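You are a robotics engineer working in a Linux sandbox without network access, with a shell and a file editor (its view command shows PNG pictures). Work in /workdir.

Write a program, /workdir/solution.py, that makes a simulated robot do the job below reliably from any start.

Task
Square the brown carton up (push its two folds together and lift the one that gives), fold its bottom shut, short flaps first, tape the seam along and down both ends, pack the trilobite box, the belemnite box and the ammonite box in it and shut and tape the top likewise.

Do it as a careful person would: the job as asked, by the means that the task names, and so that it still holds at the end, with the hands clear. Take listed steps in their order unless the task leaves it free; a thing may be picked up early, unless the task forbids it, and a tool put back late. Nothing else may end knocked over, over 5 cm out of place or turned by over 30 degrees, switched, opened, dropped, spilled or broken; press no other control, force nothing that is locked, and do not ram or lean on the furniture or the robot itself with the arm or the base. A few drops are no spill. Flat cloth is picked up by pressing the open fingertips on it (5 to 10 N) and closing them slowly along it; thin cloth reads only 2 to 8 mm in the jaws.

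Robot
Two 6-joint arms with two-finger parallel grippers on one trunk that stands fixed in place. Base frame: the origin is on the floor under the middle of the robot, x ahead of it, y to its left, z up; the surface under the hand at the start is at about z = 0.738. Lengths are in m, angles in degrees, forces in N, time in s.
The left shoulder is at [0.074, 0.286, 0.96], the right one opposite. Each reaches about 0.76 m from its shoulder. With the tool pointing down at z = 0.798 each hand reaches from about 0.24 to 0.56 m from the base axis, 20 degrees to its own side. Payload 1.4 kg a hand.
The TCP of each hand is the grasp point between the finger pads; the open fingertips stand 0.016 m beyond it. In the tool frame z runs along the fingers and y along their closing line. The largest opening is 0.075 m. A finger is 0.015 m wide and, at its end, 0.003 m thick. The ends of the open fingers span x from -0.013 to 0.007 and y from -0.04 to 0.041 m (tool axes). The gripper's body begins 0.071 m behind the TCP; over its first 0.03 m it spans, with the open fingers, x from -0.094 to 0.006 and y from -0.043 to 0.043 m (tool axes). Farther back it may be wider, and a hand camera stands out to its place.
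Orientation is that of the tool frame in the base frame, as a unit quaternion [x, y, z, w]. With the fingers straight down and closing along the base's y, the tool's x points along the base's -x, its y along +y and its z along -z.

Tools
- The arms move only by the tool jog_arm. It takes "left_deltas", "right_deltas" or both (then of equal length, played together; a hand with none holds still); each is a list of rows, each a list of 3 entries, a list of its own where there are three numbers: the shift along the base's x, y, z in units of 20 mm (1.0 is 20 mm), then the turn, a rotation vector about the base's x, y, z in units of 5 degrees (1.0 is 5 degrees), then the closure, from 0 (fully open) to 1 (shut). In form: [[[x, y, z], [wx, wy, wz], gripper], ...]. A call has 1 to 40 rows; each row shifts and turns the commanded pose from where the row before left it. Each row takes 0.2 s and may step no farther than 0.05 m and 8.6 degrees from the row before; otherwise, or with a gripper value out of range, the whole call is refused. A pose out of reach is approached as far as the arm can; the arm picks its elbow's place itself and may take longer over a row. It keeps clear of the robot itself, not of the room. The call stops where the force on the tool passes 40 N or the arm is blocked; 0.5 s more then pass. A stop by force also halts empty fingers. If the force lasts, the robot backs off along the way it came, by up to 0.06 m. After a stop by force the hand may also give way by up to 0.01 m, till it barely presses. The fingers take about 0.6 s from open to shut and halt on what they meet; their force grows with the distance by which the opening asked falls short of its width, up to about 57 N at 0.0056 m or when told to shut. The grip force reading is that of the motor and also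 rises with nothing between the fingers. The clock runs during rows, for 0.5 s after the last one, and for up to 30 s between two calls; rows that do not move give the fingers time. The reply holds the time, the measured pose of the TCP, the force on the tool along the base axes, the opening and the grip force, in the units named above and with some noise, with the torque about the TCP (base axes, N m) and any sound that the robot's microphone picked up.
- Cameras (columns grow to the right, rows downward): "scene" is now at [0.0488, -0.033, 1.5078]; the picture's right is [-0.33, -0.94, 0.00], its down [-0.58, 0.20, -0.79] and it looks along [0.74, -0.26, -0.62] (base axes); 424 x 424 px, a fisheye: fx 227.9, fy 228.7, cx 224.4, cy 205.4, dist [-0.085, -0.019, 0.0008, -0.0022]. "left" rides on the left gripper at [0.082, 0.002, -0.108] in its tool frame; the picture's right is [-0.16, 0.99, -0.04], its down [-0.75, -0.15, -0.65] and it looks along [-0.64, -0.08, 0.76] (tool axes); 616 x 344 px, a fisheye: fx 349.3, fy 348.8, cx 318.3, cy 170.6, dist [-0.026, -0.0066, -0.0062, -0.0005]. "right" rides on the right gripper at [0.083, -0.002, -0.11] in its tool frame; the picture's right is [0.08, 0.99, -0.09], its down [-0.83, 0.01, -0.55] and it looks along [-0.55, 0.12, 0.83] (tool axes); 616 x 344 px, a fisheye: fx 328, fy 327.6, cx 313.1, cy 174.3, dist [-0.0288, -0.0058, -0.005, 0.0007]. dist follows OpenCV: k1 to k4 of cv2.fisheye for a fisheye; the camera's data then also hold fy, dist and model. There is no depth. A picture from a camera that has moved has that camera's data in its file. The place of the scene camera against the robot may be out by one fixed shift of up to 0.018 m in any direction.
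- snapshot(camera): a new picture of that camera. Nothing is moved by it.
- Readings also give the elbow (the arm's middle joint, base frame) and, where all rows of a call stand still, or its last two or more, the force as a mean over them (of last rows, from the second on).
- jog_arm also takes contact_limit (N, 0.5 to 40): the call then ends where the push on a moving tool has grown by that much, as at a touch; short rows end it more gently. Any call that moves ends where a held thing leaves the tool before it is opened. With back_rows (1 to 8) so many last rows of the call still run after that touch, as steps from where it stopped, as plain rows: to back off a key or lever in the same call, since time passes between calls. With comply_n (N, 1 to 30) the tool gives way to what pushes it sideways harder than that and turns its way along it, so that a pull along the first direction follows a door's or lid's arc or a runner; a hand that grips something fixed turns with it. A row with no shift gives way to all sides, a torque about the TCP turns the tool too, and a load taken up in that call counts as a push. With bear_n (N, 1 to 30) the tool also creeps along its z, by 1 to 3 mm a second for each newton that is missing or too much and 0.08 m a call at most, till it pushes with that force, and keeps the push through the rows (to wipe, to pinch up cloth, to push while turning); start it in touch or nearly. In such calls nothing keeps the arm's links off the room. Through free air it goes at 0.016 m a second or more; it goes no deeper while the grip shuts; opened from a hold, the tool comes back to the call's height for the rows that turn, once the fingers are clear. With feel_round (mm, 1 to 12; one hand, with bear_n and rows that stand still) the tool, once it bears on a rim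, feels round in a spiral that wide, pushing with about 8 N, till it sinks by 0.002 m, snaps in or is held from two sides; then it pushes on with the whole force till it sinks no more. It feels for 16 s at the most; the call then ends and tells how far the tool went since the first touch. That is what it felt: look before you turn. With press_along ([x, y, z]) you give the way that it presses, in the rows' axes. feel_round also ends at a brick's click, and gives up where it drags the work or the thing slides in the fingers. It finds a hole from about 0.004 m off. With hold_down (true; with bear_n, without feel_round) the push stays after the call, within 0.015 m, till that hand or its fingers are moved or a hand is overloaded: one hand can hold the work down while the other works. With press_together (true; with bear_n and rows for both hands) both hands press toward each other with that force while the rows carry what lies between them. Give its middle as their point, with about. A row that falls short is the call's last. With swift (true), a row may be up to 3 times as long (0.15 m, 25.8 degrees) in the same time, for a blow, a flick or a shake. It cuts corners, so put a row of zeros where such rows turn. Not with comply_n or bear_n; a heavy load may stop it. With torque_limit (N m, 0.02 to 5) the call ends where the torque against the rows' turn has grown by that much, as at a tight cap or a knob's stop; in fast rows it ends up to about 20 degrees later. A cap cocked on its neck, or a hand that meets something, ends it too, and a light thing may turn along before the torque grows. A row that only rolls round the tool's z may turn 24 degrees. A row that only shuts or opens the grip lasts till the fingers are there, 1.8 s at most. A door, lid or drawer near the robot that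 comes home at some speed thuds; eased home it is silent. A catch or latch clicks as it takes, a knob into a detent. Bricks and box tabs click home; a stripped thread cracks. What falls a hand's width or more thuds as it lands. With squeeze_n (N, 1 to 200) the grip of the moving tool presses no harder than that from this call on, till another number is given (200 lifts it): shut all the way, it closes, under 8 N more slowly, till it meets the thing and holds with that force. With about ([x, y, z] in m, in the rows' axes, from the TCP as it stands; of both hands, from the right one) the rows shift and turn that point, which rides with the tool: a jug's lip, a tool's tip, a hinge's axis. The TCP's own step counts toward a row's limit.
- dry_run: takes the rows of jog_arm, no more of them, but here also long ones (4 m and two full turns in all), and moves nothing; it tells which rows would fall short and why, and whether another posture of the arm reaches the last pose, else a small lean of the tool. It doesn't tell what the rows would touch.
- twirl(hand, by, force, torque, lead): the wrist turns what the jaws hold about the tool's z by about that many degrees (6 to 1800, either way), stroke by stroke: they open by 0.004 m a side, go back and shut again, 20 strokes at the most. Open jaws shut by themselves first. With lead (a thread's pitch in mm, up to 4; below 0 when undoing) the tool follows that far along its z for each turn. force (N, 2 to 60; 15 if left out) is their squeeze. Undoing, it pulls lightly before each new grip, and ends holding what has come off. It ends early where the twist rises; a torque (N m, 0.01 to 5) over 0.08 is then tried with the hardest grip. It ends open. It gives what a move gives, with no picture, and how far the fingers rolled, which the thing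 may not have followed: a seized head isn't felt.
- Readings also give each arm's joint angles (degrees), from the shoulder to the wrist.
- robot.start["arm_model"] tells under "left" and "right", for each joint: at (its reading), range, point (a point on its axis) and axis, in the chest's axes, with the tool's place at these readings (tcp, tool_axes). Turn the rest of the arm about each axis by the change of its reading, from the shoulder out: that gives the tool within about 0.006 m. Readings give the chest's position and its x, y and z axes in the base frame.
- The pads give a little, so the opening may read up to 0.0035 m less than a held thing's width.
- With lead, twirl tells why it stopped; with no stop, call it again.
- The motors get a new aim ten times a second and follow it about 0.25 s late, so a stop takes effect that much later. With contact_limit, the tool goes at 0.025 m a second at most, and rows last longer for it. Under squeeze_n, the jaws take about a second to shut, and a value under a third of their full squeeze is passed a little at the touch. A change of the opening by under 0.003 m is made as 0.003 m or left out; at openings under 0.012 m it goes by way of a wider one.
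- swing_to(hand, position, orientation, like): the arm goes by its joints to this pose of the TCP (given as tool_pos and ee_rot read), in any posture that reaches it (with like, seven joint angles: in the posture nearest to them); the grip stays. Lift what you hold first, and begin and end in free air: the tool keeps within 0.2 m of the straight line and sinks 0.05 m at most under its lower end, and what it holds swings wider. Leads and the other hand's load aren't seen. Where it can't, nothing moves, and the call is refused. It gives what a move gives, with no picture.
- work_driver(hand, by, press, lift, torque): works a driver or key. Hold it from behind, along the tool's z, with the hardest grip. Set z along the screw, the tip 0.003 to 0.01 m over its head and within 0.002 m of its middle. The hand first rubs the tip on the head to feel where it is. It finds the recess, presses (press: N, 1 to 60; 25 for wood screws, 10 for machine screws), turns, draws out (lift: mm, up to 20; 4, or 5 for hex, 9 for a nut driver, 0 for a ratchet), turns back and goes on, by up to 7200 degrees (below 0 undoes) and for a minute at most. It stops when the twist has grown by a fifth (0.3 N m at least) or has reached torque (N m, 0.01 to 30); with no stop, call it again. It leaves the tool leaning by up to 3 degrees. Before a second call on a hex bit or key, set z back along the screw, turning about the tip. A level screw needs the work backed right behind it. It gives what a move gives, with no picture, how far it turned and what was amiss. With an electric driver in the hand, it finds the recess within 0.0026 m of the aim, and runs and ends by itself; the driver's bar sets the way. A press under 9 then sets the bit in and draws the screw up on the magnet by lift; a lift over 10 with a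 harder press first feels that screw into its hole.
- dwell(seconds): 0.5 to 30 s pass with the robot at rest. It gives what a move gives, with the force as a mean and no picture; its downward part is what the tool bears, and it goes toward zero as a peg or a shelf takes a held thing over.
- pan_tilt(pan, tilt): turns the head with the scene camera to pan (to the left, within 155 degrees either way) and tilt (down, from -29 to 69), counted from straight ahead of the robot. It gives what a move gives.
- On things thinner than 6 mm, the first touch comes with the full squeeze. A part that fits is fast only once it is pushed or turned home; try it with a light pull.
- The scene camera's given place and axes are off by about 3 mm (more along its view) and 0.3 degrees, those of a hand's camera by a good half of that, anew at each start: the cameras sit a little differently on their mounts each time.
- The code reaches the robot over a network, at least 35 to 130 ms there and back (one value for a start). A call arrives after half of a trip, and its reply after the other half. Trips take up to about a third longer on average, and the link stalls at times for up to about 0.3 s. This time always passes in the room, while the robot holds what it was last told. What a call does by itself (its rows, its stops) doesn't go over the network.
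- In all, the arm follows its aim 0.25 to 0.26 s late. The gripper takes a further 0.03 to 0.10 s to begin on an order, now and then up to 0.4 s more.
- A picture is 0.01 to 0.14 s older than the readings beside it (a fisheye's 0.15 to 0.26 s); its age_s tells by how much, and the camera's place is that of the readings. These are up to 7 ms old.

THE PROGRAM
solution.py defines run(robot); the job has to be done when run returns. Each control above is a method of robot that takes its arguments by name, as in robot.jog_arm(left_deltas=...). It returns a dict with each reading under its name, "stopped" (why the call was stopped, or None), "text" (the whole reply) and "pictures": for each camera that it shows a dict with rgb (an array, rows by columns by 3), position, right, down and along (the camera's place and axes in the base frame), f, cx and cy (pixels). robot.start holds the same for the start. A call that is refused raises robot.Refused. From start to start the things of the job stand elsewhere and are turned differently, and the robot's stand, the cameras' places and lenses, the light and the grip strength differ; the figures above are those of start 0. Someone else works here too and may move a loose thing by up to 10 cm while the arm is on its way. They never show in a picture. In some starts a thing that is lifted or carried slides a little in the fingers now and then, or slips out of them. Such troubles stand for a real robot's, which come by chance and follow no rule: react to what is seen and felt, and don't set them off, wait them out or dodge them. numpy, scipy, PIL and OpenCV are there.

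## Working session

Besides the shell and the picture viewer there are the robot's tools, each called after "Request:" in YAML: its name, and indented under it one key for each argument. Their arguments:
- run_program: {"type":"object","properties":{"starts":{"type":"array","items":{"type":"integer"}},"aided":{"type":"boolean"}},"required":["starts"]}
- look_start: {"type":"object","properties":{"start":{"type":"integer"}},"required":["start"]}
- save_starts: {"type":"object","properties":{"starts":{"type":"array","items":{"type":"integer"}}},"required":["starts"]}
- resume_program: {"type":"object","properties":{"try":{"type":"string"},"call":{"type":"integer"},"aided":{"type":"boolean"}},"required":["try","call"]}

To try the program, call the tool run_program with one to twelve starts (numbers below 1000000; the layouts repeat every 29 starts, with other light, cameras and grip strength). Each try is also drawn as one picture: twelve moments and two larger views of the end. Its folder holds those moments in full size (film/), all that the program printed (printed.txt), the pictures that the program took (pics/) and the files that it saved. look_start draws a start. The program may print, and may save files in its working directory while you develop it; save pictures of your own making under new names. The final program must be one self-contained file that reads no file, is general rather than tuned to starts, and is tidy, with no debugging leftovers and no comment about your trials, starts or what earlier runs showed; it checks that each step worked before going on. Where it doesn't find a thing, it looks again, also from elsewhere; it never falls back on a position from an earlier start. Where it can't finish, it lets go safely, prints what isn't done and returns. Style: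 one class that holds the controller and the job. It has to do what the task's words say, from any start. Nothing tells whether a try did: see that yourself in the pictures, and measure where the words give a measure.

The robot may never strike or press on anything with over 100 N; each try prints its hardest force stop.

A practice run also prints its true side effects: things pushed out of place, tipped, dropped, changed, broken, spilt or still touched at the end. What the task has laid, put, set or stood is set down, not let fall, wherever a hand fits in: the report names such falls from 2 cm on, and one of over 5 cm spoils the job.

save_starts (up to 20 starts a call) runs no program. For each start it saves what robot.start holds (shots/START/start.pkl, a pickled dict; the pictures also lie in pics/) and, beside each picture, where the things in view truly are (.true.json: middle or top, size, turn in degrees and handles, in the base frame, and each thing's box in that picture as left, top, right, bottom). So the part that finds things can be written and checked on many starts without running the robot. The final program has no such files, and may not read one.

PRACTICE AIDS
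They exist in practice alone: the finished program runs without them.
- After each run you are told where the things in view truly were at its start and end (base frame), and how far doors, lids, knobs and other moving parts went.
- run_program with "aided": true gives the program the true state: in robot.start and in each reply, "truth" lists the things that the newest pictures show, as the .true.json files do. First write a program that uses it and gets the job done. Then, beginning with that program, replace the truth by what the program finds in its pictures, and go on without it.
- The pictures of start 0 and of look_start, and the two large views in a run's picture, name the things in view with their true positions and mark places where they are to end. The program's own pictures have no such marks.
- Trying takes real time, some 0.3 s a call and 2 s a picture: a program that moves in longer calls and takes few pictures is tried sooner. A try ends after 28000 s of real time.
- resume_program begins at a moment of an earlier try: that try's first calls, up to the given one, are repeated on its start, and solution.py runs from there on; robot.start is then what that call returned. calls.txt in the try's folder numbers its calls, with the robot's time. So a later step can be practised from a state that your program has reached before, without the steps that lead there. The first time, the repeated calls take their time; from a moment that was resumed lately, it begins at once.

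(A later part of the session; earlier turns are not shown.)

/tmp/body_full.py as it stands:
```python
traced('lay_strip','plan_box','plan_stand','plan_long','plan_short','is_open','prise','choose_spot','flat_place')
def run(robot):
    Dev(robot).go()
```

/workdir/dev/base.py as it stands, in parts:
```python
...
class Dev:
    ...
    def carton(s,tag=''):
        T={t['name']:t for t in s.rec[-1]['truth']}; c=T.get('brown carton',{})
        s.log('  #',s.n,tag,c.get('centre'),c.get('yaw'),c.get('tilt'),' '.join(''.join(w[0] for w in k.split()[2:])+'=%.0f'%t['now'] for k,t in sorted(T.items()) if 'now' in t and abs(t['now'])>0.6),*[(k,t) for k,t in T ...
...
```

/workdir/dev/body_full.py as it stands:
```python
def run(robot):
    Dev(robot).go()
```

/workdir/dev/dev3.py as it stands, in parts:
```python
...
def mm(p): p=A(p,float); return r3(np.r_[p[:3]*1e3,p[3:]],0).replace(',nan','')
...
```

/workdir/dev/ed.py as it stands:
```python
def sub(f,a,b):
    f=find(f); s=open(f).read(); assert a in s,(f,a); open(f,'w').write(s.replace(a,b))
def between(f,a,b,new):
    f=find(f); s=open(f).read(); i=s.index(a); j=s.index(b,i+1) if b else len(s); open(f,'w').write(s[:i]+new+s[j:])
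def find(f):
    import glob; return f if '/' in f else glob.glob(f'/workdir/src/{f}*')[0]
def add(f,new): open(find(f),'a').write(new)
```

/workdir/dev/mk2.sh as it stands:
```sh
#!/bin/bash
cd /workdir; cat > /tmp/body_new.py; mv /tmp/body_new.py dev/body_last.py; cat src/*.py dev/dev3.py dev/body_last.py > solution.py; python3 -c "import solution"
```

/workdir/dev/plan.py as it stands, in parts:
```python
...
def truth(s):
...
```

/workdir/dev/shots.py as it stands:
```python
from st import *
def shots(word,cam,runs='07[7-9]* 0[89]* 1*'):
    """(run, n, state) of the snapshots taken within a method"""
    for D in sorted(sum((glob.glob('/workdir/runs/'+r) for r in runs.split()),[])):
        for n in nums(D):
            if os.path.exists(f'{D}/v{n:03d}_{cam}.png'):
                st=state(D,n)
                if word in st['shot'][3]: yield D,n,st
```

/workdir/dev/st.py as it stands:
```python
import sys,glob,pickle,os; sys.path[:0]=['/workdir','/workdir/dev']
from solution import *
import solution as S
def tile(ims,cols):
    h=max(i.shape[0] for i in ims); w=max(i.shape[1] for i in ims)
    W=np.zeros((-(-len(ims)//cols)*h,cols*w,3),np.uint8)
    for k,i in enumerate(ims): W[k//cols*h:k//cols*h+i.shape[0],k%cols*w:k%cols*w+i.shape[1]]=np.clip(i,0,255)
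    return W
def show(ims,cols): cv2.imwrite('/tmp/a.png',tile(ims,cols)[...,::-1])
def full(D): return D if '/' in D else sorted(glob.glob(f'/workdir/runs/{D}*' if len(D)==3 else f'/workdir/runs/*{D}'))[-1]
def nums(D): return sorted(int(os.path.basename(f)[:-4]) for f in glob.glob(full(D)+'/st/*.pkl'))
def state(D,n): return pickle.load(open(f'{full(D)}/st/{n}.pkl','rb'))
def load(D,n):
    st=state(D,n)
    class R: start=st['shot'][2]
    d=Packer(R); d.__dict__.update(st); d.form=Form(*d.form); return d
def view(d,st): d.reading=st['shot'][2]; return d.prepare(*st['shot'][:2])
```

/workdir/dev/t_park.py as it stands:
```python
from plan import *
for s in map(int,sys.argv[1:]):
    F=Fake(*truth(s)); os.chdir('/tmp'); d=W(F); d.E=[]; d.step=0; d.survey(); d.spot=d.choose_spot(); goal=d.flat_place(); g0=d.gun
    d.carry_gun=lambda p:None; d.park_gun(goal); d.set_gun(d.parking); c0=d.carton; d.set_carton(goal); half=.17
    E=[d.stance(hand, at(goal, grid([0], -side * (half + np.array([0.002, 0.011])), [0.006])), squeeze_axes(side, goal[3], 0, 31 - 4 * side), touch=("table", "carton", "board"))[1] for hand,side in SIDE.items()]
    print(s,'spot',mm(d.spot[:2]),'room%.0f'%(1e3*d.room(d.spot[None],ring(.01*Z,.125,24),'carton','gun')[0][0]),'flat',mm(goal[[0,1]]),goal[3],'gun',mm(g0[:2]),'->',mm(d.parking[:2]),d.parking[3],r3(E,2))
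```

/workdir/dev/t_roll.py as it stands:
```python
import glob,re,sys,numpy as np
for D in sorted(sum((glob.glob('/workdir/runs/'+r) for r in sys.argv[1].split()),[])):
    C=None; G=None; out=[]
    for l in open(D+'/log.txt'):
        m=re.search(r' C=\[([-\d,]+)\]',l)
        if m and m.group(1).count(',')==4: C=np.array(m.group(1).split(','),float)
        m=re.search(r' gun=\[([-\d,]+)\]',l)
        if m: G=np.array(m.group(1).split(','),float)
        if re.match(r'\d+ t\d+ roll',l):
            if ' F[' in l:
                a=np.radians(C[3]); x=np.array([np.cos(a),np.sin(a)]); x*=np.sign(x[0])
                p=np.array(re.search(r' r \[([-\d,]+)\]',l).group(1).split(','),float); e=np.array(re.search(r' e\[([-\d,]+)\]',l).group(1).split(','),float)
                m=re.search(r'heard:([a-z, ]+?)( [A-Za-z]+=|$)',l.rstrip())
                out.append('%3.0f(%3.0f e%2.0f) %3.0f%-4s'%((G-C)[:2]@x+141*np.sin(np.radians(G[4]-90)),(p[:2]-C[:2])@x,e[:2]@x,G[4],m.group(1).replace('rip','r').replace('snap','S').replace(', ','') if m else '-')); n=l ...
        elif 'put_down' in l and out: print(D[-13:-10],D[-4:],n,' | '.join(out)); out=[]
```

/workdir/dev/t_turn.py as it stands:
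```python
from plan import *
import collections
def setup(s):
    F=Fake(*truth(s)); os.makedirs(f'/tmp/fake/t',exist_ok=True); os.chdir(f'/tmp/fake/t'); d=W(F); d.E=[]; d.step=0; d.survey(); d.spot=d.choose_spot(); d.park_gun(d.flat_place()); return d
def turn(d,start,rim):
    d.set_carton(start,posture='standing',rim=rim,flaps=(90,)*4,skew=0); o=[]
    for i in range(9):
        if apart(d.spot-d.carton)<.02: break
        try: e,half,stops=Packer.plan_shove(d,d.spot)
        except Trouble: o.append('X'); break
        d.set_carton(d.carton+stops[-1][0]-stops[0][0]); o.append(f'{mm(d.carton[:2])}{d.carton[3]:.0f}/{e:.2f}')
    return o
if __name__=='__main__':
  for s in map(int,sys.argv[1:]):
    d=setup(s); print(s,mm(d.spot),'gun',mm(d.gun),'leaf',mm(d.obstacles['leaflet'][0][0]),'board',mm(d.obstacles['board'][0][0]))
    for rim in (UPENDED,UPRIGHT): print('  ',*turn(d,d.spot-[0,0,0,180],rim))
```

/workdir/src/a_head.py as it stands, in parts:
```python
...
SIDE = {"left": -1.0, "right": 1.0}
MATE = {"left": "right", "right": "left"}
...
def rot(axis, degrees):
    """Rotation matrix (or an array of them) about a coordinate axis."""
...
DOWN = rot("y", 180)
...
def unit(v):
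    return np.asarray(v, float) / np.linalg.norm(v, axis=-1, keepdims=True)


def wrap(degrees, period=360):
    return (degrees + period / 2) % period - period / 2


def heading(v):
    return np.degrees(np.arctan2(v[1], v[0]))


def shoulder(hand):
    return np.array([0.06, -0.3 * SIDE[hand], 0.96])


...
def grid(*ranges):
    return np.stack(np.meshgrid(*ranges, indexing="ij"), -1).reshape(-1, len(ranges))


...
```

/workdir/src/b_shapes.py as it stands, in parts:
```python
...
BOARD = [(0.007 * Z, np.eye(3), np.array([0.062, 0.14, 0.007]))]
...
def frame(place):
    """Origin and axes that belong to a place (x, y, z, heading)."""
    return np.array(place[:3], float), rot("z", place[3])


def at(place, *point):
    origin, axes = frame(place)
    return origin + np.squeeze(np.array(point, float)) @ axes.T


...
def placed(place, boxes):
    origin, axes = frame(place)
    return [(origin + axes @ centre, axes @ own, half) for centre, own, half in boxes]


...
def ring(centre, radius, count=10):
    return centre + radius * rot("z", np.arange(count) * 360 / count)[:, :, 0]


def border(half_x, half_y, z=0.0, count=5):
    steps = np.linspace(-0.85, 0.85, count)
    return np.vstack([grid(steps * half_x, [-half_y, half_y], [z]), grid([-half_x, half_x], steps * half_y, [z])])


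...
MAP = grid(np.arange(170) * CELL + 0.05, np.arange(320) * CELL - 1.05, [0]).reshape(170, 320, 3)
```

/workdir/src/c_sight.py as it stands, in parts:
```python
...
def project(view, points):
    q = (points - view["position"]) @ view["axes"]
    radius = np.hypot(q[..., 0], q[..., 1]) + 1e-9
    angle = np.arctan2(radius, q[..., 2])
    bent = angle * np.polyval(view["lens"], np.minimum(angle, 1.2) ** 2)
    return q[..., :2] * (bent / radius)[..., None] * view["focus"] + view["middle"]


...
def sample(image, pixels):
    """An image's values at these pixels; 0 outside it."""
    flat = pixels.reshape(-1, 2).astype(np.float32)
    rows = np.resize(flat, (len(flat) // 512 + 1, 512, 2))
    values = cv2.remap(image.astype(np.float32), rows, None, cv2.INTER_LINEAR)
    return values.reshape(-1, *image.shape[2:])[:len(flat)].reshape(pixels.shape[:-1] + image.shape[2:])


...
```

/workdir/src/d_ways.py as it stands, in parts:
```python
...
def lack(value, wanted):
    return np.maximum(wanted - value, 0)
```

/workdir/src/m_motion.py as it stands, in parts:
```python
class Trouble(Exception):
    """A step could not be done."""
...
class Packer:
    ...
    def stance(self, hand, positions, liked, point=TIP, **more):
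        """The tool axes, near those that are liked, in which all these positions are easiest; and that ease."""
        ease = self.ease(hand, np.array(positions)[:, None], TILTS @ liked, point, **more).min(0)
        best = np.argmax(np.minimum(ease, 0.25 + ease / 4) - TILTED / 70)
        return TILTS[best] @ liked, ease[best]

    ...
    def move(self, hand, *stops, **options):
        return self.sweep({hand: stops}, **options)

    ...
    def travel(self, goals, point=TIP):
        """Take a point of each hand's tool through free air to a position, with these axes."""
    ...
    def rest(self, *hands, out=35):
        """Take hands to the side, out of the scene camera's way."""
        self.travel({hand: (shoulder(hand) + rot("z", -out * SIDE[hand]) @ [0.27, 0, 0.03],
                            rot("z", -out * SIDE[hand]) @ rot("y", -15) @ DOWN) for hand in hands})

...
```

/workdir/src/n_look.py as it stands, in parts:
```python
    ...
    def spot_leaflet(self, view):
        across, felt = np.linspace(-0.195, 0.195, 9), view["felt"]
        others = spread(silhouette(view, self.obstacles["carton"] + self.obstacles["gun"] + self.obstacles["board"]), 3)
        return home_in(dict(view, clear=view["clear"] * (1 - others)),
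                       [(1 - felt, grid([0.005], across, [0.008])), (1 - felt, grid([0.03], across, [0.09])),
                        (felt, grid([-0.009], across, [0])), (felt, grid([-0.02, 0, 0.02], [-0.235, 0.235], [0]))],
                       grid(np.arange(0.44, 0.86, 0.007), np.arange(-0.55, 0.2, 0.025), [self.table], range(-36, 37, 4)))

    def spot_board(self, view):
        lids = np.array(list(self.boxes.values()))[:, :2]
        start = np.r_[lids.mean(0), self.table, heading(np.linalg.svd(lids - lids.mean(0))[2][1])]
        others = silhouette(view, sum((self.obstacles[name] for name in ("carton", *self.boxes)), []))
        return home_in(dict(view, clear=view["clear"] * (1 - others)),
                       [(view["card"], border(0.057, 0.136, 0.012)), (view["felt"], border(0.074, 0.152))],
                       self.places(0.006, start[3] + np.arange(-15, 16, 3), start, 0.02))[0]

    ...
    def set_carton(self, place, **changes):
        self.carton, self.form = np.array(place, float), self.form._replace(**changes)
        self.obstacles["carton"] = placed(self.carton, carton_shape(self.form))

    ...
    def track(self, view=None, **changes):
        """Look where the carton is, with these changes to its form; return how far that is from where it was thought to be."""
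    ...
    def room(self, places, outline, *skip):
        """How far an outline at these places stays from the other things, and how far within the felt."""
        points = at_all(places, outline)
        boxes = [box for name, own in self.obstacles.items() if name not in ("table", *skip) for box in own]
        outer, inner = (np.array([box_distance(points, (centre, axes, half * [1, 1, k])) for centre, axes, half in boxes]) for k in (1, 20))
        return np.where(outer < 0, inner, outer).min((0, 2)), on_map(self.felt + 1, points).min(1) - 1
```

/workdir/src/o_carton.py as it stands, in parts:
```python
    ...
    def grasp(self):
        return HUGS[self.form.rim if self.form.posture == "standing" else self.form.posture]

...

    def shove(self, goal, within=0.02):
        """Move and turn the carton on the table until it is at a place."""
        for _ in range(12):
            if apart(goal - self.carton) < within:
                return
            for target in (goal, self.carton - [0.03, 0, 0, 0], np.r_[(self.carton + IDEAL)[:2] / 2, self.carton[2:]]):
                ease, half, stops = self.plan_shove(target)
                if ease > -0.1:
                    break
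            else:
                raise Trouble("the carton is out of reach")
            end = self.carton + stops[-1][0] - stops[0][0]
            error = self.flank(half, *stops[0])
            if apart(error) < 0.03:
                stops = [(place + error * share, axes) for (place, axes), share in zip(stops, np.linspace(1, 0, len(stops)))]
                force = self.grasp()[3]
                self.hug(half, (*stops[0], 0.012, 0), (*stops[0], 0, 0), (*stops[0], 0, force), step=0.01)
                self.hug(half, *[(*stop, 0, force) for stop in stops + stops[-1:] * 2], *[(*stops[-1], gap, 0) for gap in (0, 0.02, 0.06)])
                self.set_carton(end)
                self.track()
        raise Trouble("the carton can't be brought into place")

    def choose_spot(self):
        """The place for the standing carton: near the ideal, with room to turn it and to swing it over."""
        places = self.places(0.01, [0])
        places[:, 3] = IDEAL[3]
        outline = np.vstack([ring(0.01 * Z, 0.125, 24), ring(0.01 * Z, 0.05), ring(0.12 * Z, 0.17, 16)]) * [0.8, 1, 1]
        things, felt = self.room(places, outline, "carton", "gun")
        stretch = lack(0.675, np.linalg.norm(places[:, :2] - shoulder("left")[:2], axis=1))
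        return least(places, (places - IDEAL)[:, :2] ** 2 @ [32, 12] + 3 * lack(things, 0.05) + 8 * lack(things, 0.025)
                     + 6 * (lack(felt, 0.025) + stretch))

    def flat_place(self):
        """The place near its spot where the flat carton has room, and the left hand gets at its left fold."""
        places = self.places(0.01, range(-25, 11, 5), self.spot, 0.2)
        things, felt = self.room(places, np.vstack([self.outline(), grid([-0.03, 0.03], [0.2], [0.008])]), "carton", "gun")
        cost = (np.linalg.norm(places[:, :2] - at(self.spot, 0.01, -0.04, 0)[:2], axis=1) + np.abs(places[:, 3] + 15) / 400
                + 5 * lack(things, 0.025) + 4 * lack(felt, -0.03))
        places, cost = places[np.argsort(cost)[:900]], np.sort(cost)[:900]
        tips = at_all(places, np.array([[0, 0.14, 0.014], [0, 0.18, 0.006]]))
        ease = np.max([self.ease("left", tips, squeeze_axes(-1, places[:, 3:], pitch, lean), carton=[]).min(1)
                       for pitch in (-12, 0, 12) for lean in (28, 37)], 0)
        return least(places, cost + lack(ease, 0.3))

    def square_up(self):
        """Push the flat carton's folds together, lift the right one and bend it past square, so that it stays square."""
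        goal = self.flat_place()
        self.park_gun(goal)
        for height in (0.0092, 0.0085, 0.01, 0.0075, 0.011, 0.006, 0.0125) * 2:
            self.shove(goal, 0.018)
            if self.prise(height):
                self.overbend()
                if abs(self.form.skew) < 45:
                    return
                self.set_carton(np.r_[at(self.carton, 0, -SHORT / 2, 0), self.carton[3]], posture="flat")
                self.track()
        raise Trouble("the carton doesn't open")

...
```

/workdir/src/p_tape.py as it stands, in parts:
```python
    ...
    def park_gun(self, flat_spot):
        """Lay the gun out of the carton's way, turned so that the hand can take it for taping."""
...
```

```bash
cd /workdir && W=170 dev/lr 093_start2030 648 670 'SWING|settle' | grep -v "^[0-9]* t[0-9]* hug.* F\[" ; W=170 dev/lr 093_start2030 300 340 'SWING|settle' | grep "seen\|reach"; cat dev/t_turn3.py; sed -n '/def room/,$p' src/n_look.py
```

```text
648 t1146 tape_end<tape l [457,-289,843] e[-3,-2,8] w45 
649 t1147 tape_end<tape l [459,-293,910] e[0,-6,4] w45 
650 t1149 travel<flank l [461,-207,832] e[-3,5,-13] | r [445,-471,845] e[-4,2,0] 
 seen [458,-340] -184 moved 2 q0.93 err[7,0]0
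653 t1156 hug l [361,-278,844] e[-2,-4,4] | r [549,-462,851] e[2,-3,11] C=[462,-357,785,-143,90] tri=[486,-415,764,37,0] bel=[411,-312,764,-144,0] amm=[449,-364,760,-142,
 seen [471,-360] -143 moved 21 q0.94 err[9,-3]0
655 t1159 travel<flank l [396,-253,839] e[3,3,-7] | r [547,-465,848] e[-3,-1,3] 
 seen [472,-360] -143 moved 1 q0.95 err[10,-3]0
658 t1164 hug l [369,-273,845] e[0,-4,5] | r [551,-443,841] e[-7,5,1] C=[462,-355,785,-136,90] tri=[493,-410,764,43,0] bel=[406,-316,764,-137,0] amm=[450,-364,760,-136,0]
 seen [472,-358] -137 moved 9 q0.94 err[10,-3]-1
660 t1167 travel<flank l [383,-262,847] e[0,1,2] | r [557,-452,842] e[-5,1,-3] 
 seen [472,-358] -137 moved 1 q0.91 err[10,-3]-1
663 t1172 hug l [355,-278,836] e[-4,1,-4] | r [564,-435,835] e[-4,1,-6] C=[468,-348,785,-133,90] tri=[502,-400,764,46,0] bel=[410,-312,764,-134,0] amm=[457,-357,760,-133,
 seen [478,-351] -133 moved 18 q0.91 err[10,-3]0
TROUBLE the carton is out of reach
 seen [462,-316] -174 moved 18 q0.93 err[8,0]0
 seen [454,-345] -147 moved 8 q0.90 err[7,0]-1
 seen [454,-345] -147 moved 0 q0.89 err[7,0]-1
 seen [442,-352] -132 moved 11 q0.88 err[6,-1]-1
 seen [442,-353] -132 moved 1 q0.89 err[6,-2]-1
 seen [415,-350] -136 moved 6 q0.90 err[6,-2]0
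 seen [413,-350] -135 moved 2 q0.81 err[4,-2]1
 seen [381,-351] -134 moved 5 q0.79 err[6,-4]0
 seen [381,-349] -134 moved 2 q0.92 err[6,-2]-0
 seen [426,-341] -45 moved 7 q0.94 err[9,-3]-2
 seen [426,-340] -45 moved 0 q0.95 err[9,-2]-2
 seen [420,-328] -35 moved 14 q0.95 err[10,-2]-2
 seen [418,-326] -34 moved 3 q0.97 err[8,0]-1
 seen [455,-340] 13 moved 7 q0.97 err[9,-3]0
 seen [454,-340] 14 moved 2 q0.97 err[7,-3]1
from t_turn import *
rng=np.random.default_rng(0)
for s in map(int,sys.argv[1:]):
    d=setup(s); o=[]
    d.flank=lambda *a:np.zeros(4); d.hug=lambda *a,**k:0
    d.track=lambda: d.set_carton(d.carton+rng.normal(0,[.007,.007,0,4]))
    for k in range(8):
        d.set_carton(d.spot-[0,0,0,180]+rng.normal(0,[.012,.012,0,10]),posture='standing',rim=UPENDED,flaps=(90,)*4,skew=0); d.E=[]
        try: d.shove(d.spot); o.append('%d/%.2f'%(len(d.E),min(e[2] for e in d.E)))
        except Trouble as e: o.append('X'+mm(d.carton))
    print(s,*o)
    def room(self, places, outline, *skip):
        """How far an outline at these places stays from the other things, and how far within the felt."""
        points = at_all(places, outline)
        boxes = [box for name, own in self.obstacles.items() if name not in ("table", *skip) for box in own]
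        outer, inner = (np.array([box_distance(points, (centre, axes, half * [1, 1, k])) for centre, axes, half in boxes]) for k in (1, 20))
        return np.where(outer < 0, inner, outer).min((0, 2)), on_map(self.felt + 1, points).min(1) - 1
```

```bash
cd /workdir && cat > dev/t_x.py <<'E'
from shots import *
D=full('start2030'); d=load(D,30); print(mm(d.obstacles['board'][0][0]),heading(d.obstacles['board'][0][1][:,0]),d.truth['loan board'])
outline = np.vstack([ring(0.01 * Z, 0.125, 24), ring(0.01 * Z, 0.05), ring(0.12 * Z, 0.17, 16)]) * [0.8, 1, 1]
P=grid([.40,.43,.45],[-.28,-.31,-.34],[d.table],[10]); t,f=d.room(P,outline,'carton','gun')
for a in zip(P,t,f): print(mm(a[0][:2]),mm(a[1:]))
m=(np.clip(d.felt*2000+60*(d.felt>0),0,255)).astype(np.uint8)[::-1,::-1]; show([cv2.resize(np.dstack([m]*3),None,fx=3,fy=3)],1); print(MAP[0,0],MAP[-1,-1])
E
dev/py dev/t_x.py; sed -n '/def take_stock/,/def match/p' src/n_look.py
```

```text
[523,-64,744] 154.5308093454423 {'name': 'loan board', 'centre': [0.533, -0.029, 0.744], 'size': [0.113, 0.269, 0.013], 'yaw': 153.0, 'tilt': 0, 'foot_top_z': [0.738, 0.751], 'n': 28}
[400,-280] [-9,-35]
[400,-310] [18,-35]
[400,-340] [45,-30]
[430,-280] [-22,-6]
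[430,-310] [5,-5]
[430,-340] [32,1]
[450,-280] [-31,-3]
[450,-310] [-4,12]
[450,-340] [23,21]
[ 0.05 -1.05  0.  ] [0.895 0.545 0.   ]
    def take_stock(self, view):
        """Note where the things and the free felt are; False if something isn't seen."""
        place, score = self.spot_flat(view)
        gun, gun_score = self.spot_gun(view)
        boxes = self.spot_boxes(view, np.array([0.45, 0.0, self.table + BOARD_HEIGHT + BOX_HEIGHT]), 0.45, 0.0015)
        if score < 0 or gun_score < 0.4 or len(boxes) < len(SPECIMENS):
            return False
        red, self.light, blue = np.median(sample(view["tint"], project(view, at(place, border(0.08, 0.12)))), 0)
        self.brown, self.green = red - blue, view["green"]
        classify(view, self.table, self.brown, self.green)
        self.set_carton(place)
        self.set_gun(gun)
        for name, (lid, _) in boxes.items():
            self.set_box(name, lid)
        self.obstacles.update(table=placed([0, 0, self.table, 0], TABLE), board=placed(self.spot_board(view), BOARD))
        self.obstacles["leaflet"] = placed(self.spot_leaflet(view)[0], LEAFLET)
        movable = spread(silhouette(view, self.obstacles["carton"] + self.obstacles["gun"]
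                                    + placed(gun, [([0.11, -0.03, 0.03], np.eye(3), [0.045, 0.03, 0.03])])), 7)
        self.backdrop = spread((view["card"] > 0.3) * (1 - movable), 7)
        felt = sample(np.maximum(view["felt"] * view["clear"], movable), project(view, MAP + self.table * Z)) > 0.2
        felt = cv2.medianBlur(felt.astype(np.uint8), 5)
        self.felt = (cv2.distanceTransform(felt, cv2.DIST_L2, 5) - cv2.distanceTransform(1 - felt, cv2.DIST_L2, 5)) * CELL
        return True

    def survey(self):
        """Find the things, and tie both arms and the scene camera to the flat carton."""
        for more, (pan, tilt) in enumerate(((-20, 58), (-10, 62), (-30, 54), (-15, 50))):
            self.rest(*SIDE, out=80 + 4 * more)
            self.call("pan_tilt", pan=pan, tilt=tilt)
            views = [self.look()]
            if not self.take_stock(views[0]):
                continue
            place = self.carton
            for hand in SIDE:
                for pose in self.vantages(hand, place[:3], 4 + more):
                    self.travel({hand: pose}, TCP)
                    views.append(self.look(hand))
                self.rest(hand)
            if any(self.calibrate(views, place - [0, 0, 0, turn]) for turn in (0, 180)):
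                place = self.carton
                if self.take_stock(views[0]):
                    return self.set_carton(place)
        raise Trouble("the carton, the boxes and the tape gun were not all found")

    def set_carton(self, place, **changes):
        self.carton, self.form = np.array(place, float), self.form._replace(**changes)
        self.obstacles["carton"] = placed(self.carton, carton_shape(self.form))

    def set_gun(self, place):
        self.gun, self.obstacles["gun"] = place, gun_shape(place, self.face)

    def set_box(self, name, place):
        self.boxes[name], self.obstacles[name] = place, placed(place, BOX)

    def match(self, view, place, form):
```

View /tmp/a.png

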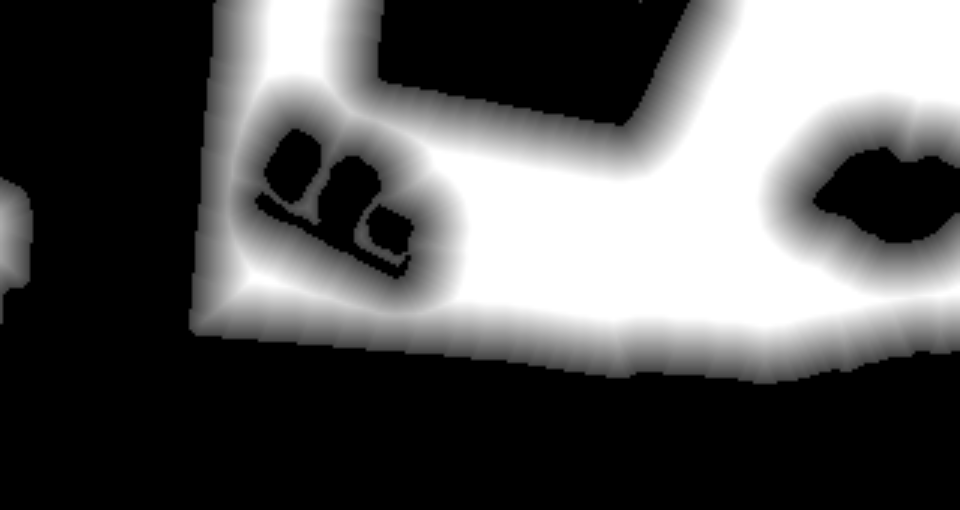

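```bash
cd /workdir && sed -n '/def spot_board/,/def vantages/p' src/n_look.py; sed -n '/^def search/,/^def fit/p' src/c_sight.py; sed -n '/^def border/,/^$/p' src/*.py; cat > dev/t_board.py <<'E'
from shots import *
seen=set(); I=[]
for D,n,st in shots('survey','scene','049* 05* 06* 07* 08* 09* 1*'):
    k=D.split('start')[1]
    if k in seen or 30 not in nums(D): continue
    seen.add(k); d=load(D,30); v=view(d,st); t=d.truth['loan board']; p=d.spot_board(v)
    e=(p[:3]-t['centre'])@frame(p)[1]; l=d.truth['carton leaflet']; lp=np.r_[l['centre'][:2],d.table,l['yaw']+90]; lf=d.spot_leaflet(v)[0]
    print(k,mm(e[:2]),round(wrap(p[3]-t['yaw'],180)),'leaf',mm((lf[:3]-at(lp,-.0965,0,0))[:2]),round(wrap(lf[3]-lp[3])),end=' | ')
    if np.abs(e[:2]).max()>.012 or len(sys.argv)>1:
        P=at(np.r_[t['centre'][:2],d.table+.01,t['yaw']],grid(np.arange(-.1,.1,.001),np.arange(-.2,.2,.001),[0])).reshape(200,400,3); px=project(v,P)
        I.append(np.vstack([sample(v['rgb'],px),np.dstack([sample(v['card'],px),sample(v['felt'],px)*.5,0*px[...,0]])*255]))
if I: show(I[:4],4)
E
dev/py dev/t_board.py
```

```text
    def spot_board(self, view):
        lids = np.array(list(self.boxes.values()))[:, :2]
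        start = np.r_[lids.mean(0), self.table, heading(np.linalg.svd(lids - lids.mean(0))[2][1])]
        others = silhouette(view, sum((self.obstacles[name] for name in ("carton", *self.boxes)), []))
        return home_in(dict(view, clear=view["clear"] * (1 - others)),
                       [(view["card"], border(0.057, 0.136, 0.012)), (view["felt"], border(0.074, 0.152))],
                       self.places(0.006, start[3] + np.arange(-15, 16, 3), start, 0.02))[0]

    def spot_boxes(self, view, centre, reach, step):
        """The places of the lids at this height and their labels' lengths, by the boxes' names."""
        found = {}
        for place, length, tint in labels(view, centre, reach, step):
            likeness = {name: tint @ unit(colour) for name, colour in SPECIMENS.items()}
            name = max(likeness, key=likeness.get)
            if likeness[name] > max(0.45 * np.linalg.norm(SPECIMENS[name]), 0.7 * np.linalg.norm(tint), found.get(name, [0])[0]):
                found[name] = likeness[name], place, length
        return {name: value[1:] for name, value in found.items()}

    def vantages(self, hand, target, count):
def search(view, probes, places):
    """The place at which the probes (an image and points of the thing, each) read most, and its score, 1 at best."""
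    readings = [sample(np.dstack([(2 * image - 1) * view["clear"], view["clear"]]), project(view, at_all(places, points))).mean(1)
                for image, points in probes]
    readings = np.array([reading[:, 0] / (0.15 + 0.85 * reading[:, 1]) for reading in readings])
    scores = (readings.mean(0) + readings.min(0)) / 2
    return places[scores.argmax()], scores.max()


def home_in(view, probes, places):
    for step in (0.008, 0.003, 0.001):
        place, score = search(view, probes, places)
        places = place + grid(*[np.arange(-2, 3) * step] * 2, [0], np.arange(-2, 3) * step * 400)
    return search(view, probes, places)


def fit(view, weights, shape, start, steps):
def border(half_x, half_y, z=0.0, count=5):
    steps = np.linspace(-0.85, 0.85, count)
    return np.vstack([grid(steps * half_x, [-half_y, half_y], [z]), grid([-half_x, half_x], steps * half_y, [z])])
Traceback (most recent call last):
  File "/workdir/dev/t_board.py", line 3, in <module>
    for D,n,st in shots('survey','scene','049* 05* 06* 07* 08* 09* 1*'):
                  ~~~~~^^^^^^^^^^^^^^^^^^^^^^^^^^^^^^^^^^^^^^^^^^^^^^^^
  File "/workdir/dev/shots.py", line 7, in shots
    st=state(D,n)
  File "/workdir/dev/st.py", line 12, in state
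    def state(D,n): return pickle.load(open(f'{full(D)}/st/{n}.pkl','rb'))
                           ~~~~~~~~~~~^^^^^^^^^^^^^^^^^^^^^^^^^^^^^^^^^^^^
EOFError: Ran out of input
```

View /tmp/a.png

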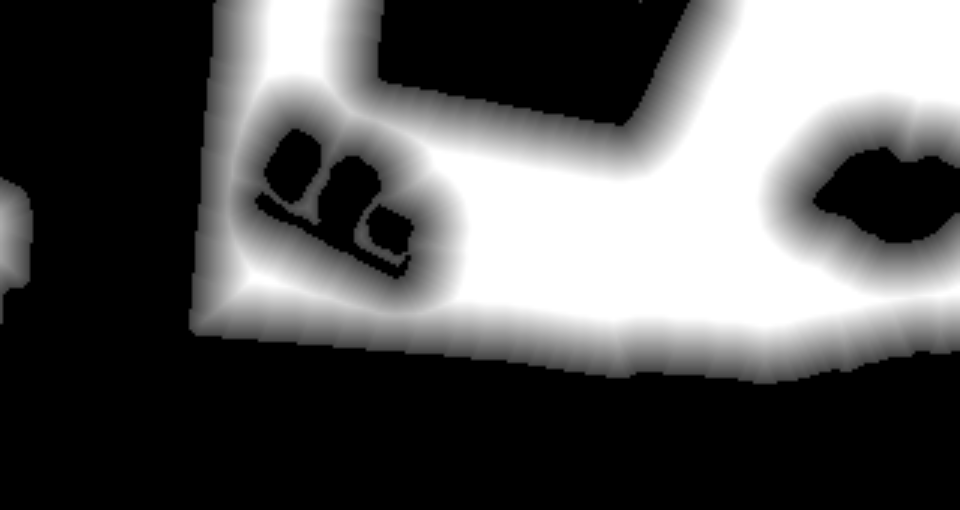

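```bash
cd /workdir && sed -i "s/'049\* 05\* 06\* 07\* 08\* 09\* 1\*'/'078* 08* 09* 1*'/; s/print(k,mm(e\[:2\]),/L=A(list(d.boxes.values()))[:,:3].mean(0); print(k,mm(e[:2]),'lids',mm(((L-t['centre'])@frame(p)[1])[:2]),/" dev/t_board.py; dev/py dev/t_board.py
```

```text
Traceback (most recent call last):
  File "/workdir/dev/t_board.py", line 3, in <module>
    for D,n,st in shots('survey','scene','078* 08* 09* 1*'):
                  ~~~~~^^^^^^^^^^^^^^^^^^^^^^^^^^^^^^^^^^^^
  File "/workdir/dev/shots.py", line 7, in shots
    st=state(D,n)
  File "/workdir/dev/st.py", line 12, in state
    def state(D,n): return pickle.load(open(f'{full(D)}/st/{n}.pkl','rb'))
                           ~~~~~~~~~~~^^^^^^^^^^^^^^^^^^^^^^^^^^^^^^^^^^^^
EOFError: Ran out of input
```

```bash
cd /workdir && find runs -name '*.pkl' -size 0 | sed 's/\/st.*//' | sort | uniq -c; df -h /workdir | tail -1; du -sh runs; find runs -name '*.pkl' -size 0 -delete; dev/py dev/t_board.py
```

```text
      1 runs/069_start17
/dev/vda        252G  8.4G   73G  11% /
6.7G	runsTraceback (most recent call last):
  File "/workdir/dev/t_board.py", line 3, in <module>
    for D,n,st in shots('survey','scene','078* 08* 09* 1*'):
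                  ~~~~~^^^^^^^^^^^^^^^^^^^^^^^^^^^^^^^^^^^^
  File "/workdir/dev/shots.py", line 7, in shots
    st=state(D,n)
  File "/workdir/dev/st.py", line 12, in state
    def state(D,n): return pickle.load(open(f'{full(D)}/st/{n}.pkl','rb'))
                           ~~~~~~~~~~~^^^^^^^^^^^^^^^^^^^^^^^^^^^^^^^^^^^^
EOFError: Ran out of input
```

```bash
cd /workdir && python3 - <<'E'
s=open('dev/shots.py').read().replace("                st=state(D,n)\n","                try: st=state(D,n)\n                except Exception: print('bad',D[-14:],n); continue\n")
open('dev/shots.py','w').write(s)
E
dev/py dev/t_board.py
```

```text
bad /082_start2035 137
2030 [-6,36] lids [-11,-9] 2 leaf [9,-2] 0 | 2035 [-2,-5] lids [-1,-2] -1 leaf [3,-6] 1 | 2036 [2,0] lids [3,-4] 0 leaf [4,14] -1 | 2042 [-4,6] lids [-3,8] 2 leaf [3,9] 0 | 2045 [-5,5] lids [-8,5] 1 leaf [2,-5] 1 | 2046 [-2,7] lids [0,8] 0 leaf [1,-5] -1 | 2048 [-5,0] lids [-6,-5] 2 leaf [-8,-10] 3 | 2049 [-2,-3] lids [-1,3] 0 leaf [-3,5] 0 | 2031 [3,-2] lids [2,0] -2 leaf [2,4] -2 | 2050 [1,-1] lids [5,-4] 0 leaf [-4,6] 0 | 2051 [7,5] lids [6,3] 0 leaf [2,-1] 1 | 
```

View /tmp/a.png

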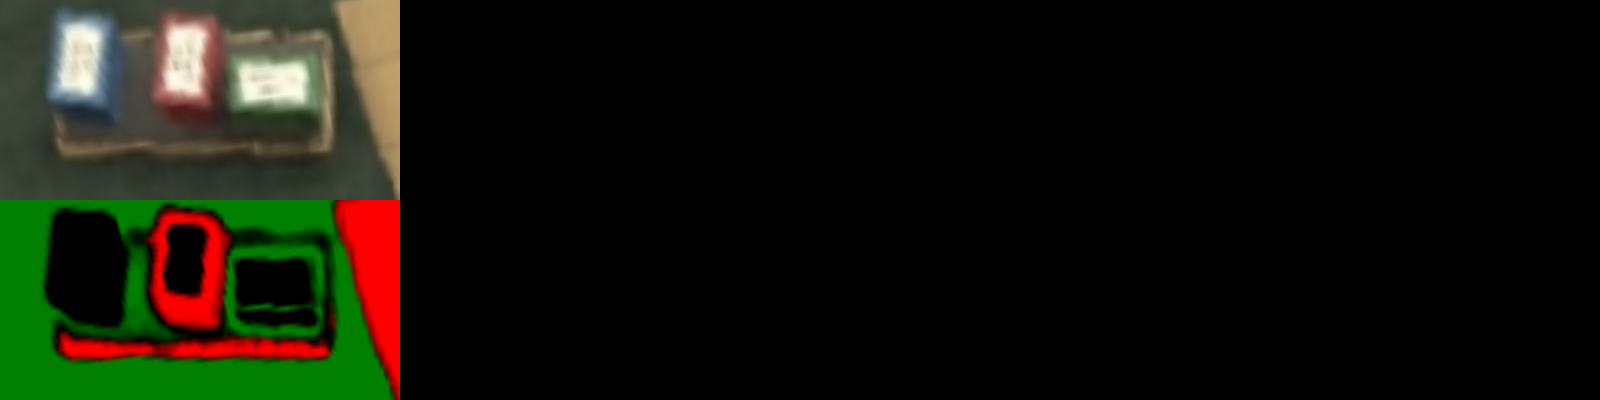

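```bash
cd /workdir && cat > /tmp/e.py <<'E'
from ed import *
sub('n_','[(view["card"], border(0.057, 0.136, 0.012))','[(1 - view["felt"], border(0.055, 0.133, 0.01))')
sub('o_','''            else:
                raise Trouble("the carton is out of reach")
''','''            else:
                self.draw_in()
                continue
''')
sub('o_','''    def shove(self, goal''','''    def draw_in(self):
        """With one fingertip, bring the carton nearer to where both hands reach it."""
        (*size, height, force), flat, options = self.grasp(), self.form.posture == "flat", []
        for quarter, way in enumerate(rot("z", self.carton[3] + 90 * np.arange(4)) @ X):
            p = at(self.carton, height * Z) - (not flat) * (size[quarter % 2] + 0.02) * way
            gain = way @ unit([0.3, -0.1, self.table] - self.carton[:3])
            for hand in SIDE if gain > 0.3 and size[quarter % 2] else ():
                axes, ease = self.stance(hand, [p], rot("z", heading(p - shoulder(hand))) @ rot("y", -10) @ DOWN)
                if ease > -0.1:
                    options.append((gain + ease, hand, p, axes, way))
        if not options:
            raise Trouble("the carton is out of reach")
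        _, hand, p, axes, way = max(options, key=lambda option: option[0])
        self.closure[hand] = 1.0
        self.rest(MATE[hand])
        self.travel({hand: (p + 0.03 * Z, axes)})
        self.move(hand, *[(p + by * way, axes, -force * flat * Z) for by in (0, 0.055)], (p + 0.045 * way + 0.04 * Z, axes), step=0.01)
        self.set_carton(self.carton + np.r_[0.04 * way, 0])
        self.rest(hand)
        self.track()

    def shove(self, goal''')
sub('o_','def flat_place(self):','def flat_place(self, *skip):')
sub('o_','''grid([-0.03, 0.03], [0.2], [0.008])]), "carton", "gun")''','''grid([-0.03, 0.03], [-0.22, 0.2], [0.008])]), "carton", *skip)''')
sub('o_','''        goal = self.flat_place()
        self.park_gun(goal)
''','''        self.park_gun(self.flat_place("gun"))
        goal = self.flat_place()
''')
sub('o_','+ 6 * (lack(felt, 0.025) + stretch))','+ 6 * lack(felt, 0.01) + 9 * stretch)')
E
dev/py /tmp/e.py; dev/re; dev/py dev/t_board.py | sed 's/leaf[^|]*//g; s/lids \[[^]]*\]//g'; echo; cat > dev/t_x.py <<'E'
from shots import *
D=full('start2030'); d=load(D,30); n=nums(D)[0]; v=view(d,state(D,n)); d.obstacles['board']=placed(d.spot_board(v),BOARD); d.spot=d.choose_spot(); g=d.flat_place('gun'); d.carry_gun=d.set_gun; d.park_gun(g); print(mm(d.spot),mm(g),mm(d.parking),mm(d.flat_place()))
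E
dev/py dev/t_x.py; sed -n '/^NUDGES\|^TILTS\|^TILTED/p' src/a_head.py
```

```text
bad /082_start2035 137
2030 [-3,-6]  2 | 2035 [-1,0]  -1 | 2036 [-1,1]  -1 | 2042 [-5,10]  1 | 2045 [-4,3]  -1 | 2046 [-3,-13]  -1 | 2048 [-4,0]  1 | 2049 [5,-3]  -1 | 2031 [5,-1]  -1 | 2050 [3,-2]  0 | 2051 [8,2]  0 | 
[420,-280,737,10] [390,-360,737,-10] [380,-705,737,10] [390,-360,737,-10]
TILTS, TILTED = map(np.array, zip(*[(turn_by(spin), np.linalg.norm(spin)) for spin in grid(*[range(-14, 15, 7)] * 3)]))
NUDGES = np.array([turn_by(spin) for spin in grid(*[(-1.5, 0, 1.5)] * 3)])
```

```bash
cd /workdir && W=150 dev/lr 093_start2030 417 428 'SWING|settle'; echo; W=150 dev/lr 093_start2035 519 545 'SWING|settle'; echo; W=150 dev/lr 093_start2031 384 390 'SWING|settle'; grep -c "left the tool" runs/0[789]*/log.txt | grep -v ":0"
```

```text
418 t743 take_box r [408,33,760] e[-3,-2,1] w66 
421 t746 jaws<pick_up r [413,40,764] e[2,5,6] w50 NEAR {'r:trilobite': -44} tri=[425,41,757,16,0]
 STOP row 4 (right hand): the held thing left the tool; the commanded pose is now the measured one 
425 t752 let_go<take_box r [409,34,808] e[0,0,0] tri=[415,37,757,15,0]
426 t753 jaws<let_go r [409,34,808] e[0,0,0] w75 
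427 t758 travel<rest l [248,492,987] e[-2,1,-3] w66 | r [248,-489,990] e[-3,2,0] w75 
! plan_box (0.65 right [424,40,773,15,0,-5,0] None) 

520 t955 travel<hover r [270,-681,857] e[-2,-3,2] w68 
 note 0.97974694 1
523 t959 take_gun r [238,-688,771] e[-5,0,1] w68 
526 t961 jaws<pick_up r [242,-688,768] e[-1,0,-2] w22 NEAR {'r:gun': -36} gun=[291,-657,773,14,1]
 STOP row 4 (right hand): the held thing left the tool; the commanded pose is now the measured one 
531 t967 let_go<take_gun r [260,-689,814] e[0,-1,2] gun=[293,-658,772,16,0]
532 t968 jaws<let_go r [259,-686,811] e[-1,1,-1] w75 
 note 0.9304944 0.87366426 1
535 t976 travel<hover r [274,-681,846] e[-1,3,-6] w68 
 note 0.9278936 0.84281385 1
538 t980 take_gun<move_gun r [236,-697,767] e[-2,0,-1] w68 
541 t983 jaws<pick_up r [237,-695,765] e[-2,1,-2] w22 NEAR {'r:gun': -18} gun=[292,-657,772,18,0]
542 t984 take_gun<move_gun r [243,-691,788] e[-1,3,-4] w22 gun=[293,-655,811,18,0]
543 t985 travel<put_down r [231,-686,787] e[1,0,-5] w22 gun=[284,-656,811,10,1]
544 t987 put_down<put_gun r [223,-688,768] e[-1,-1,1] w22 gun=[284,-658,778,10,1]
545 t988 let_go<put_down r [226,-687,750] e[-4,-1,-3] w22 gun=[281,-657,772,10,0]

384 t762 jaws<pick_up l [503,150,761] e[0,1,-1] w49 NEAR {'l:belemnite': -48} bel=[504,150,759,80,0]
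385 t764 take_box l [504,151,807] e[0,3,-5] w48 bel=[504,151,801,81,2]
 STOP row 9 (left hand): the held thing left the tool; the commanded pose is now the measured one 
389 t770 let_go<travel l [466,86,798] e[0,1,0] bel=[470,90,760,51,12]
390 t771 jaws<let_go l [466,86,798] e[0,1,0] w75 
runs/082_start2035/log.txt:1
runs/085_start2035/log.txt:1
runs/093_start2030/log.txt:1
runs/093_start2031/log.txt:1
runs/093_start2035/log.txt:3
runs/093_start2050/log.txt:1
```

```bash
cd /workdir
dev/mk2.sh < dev/body_full.py; SKIP=packing dev/py dev/plan.py 0 3 | cut -c1-200
```

```text
0 [410,-280] t566+9 sh2 R0 3standr-0.71 taping the bottom: the tape doesn't stick
3 [450,-200] t569+5 sh1 R0 taping the bottom: the tape doesn't stick
```

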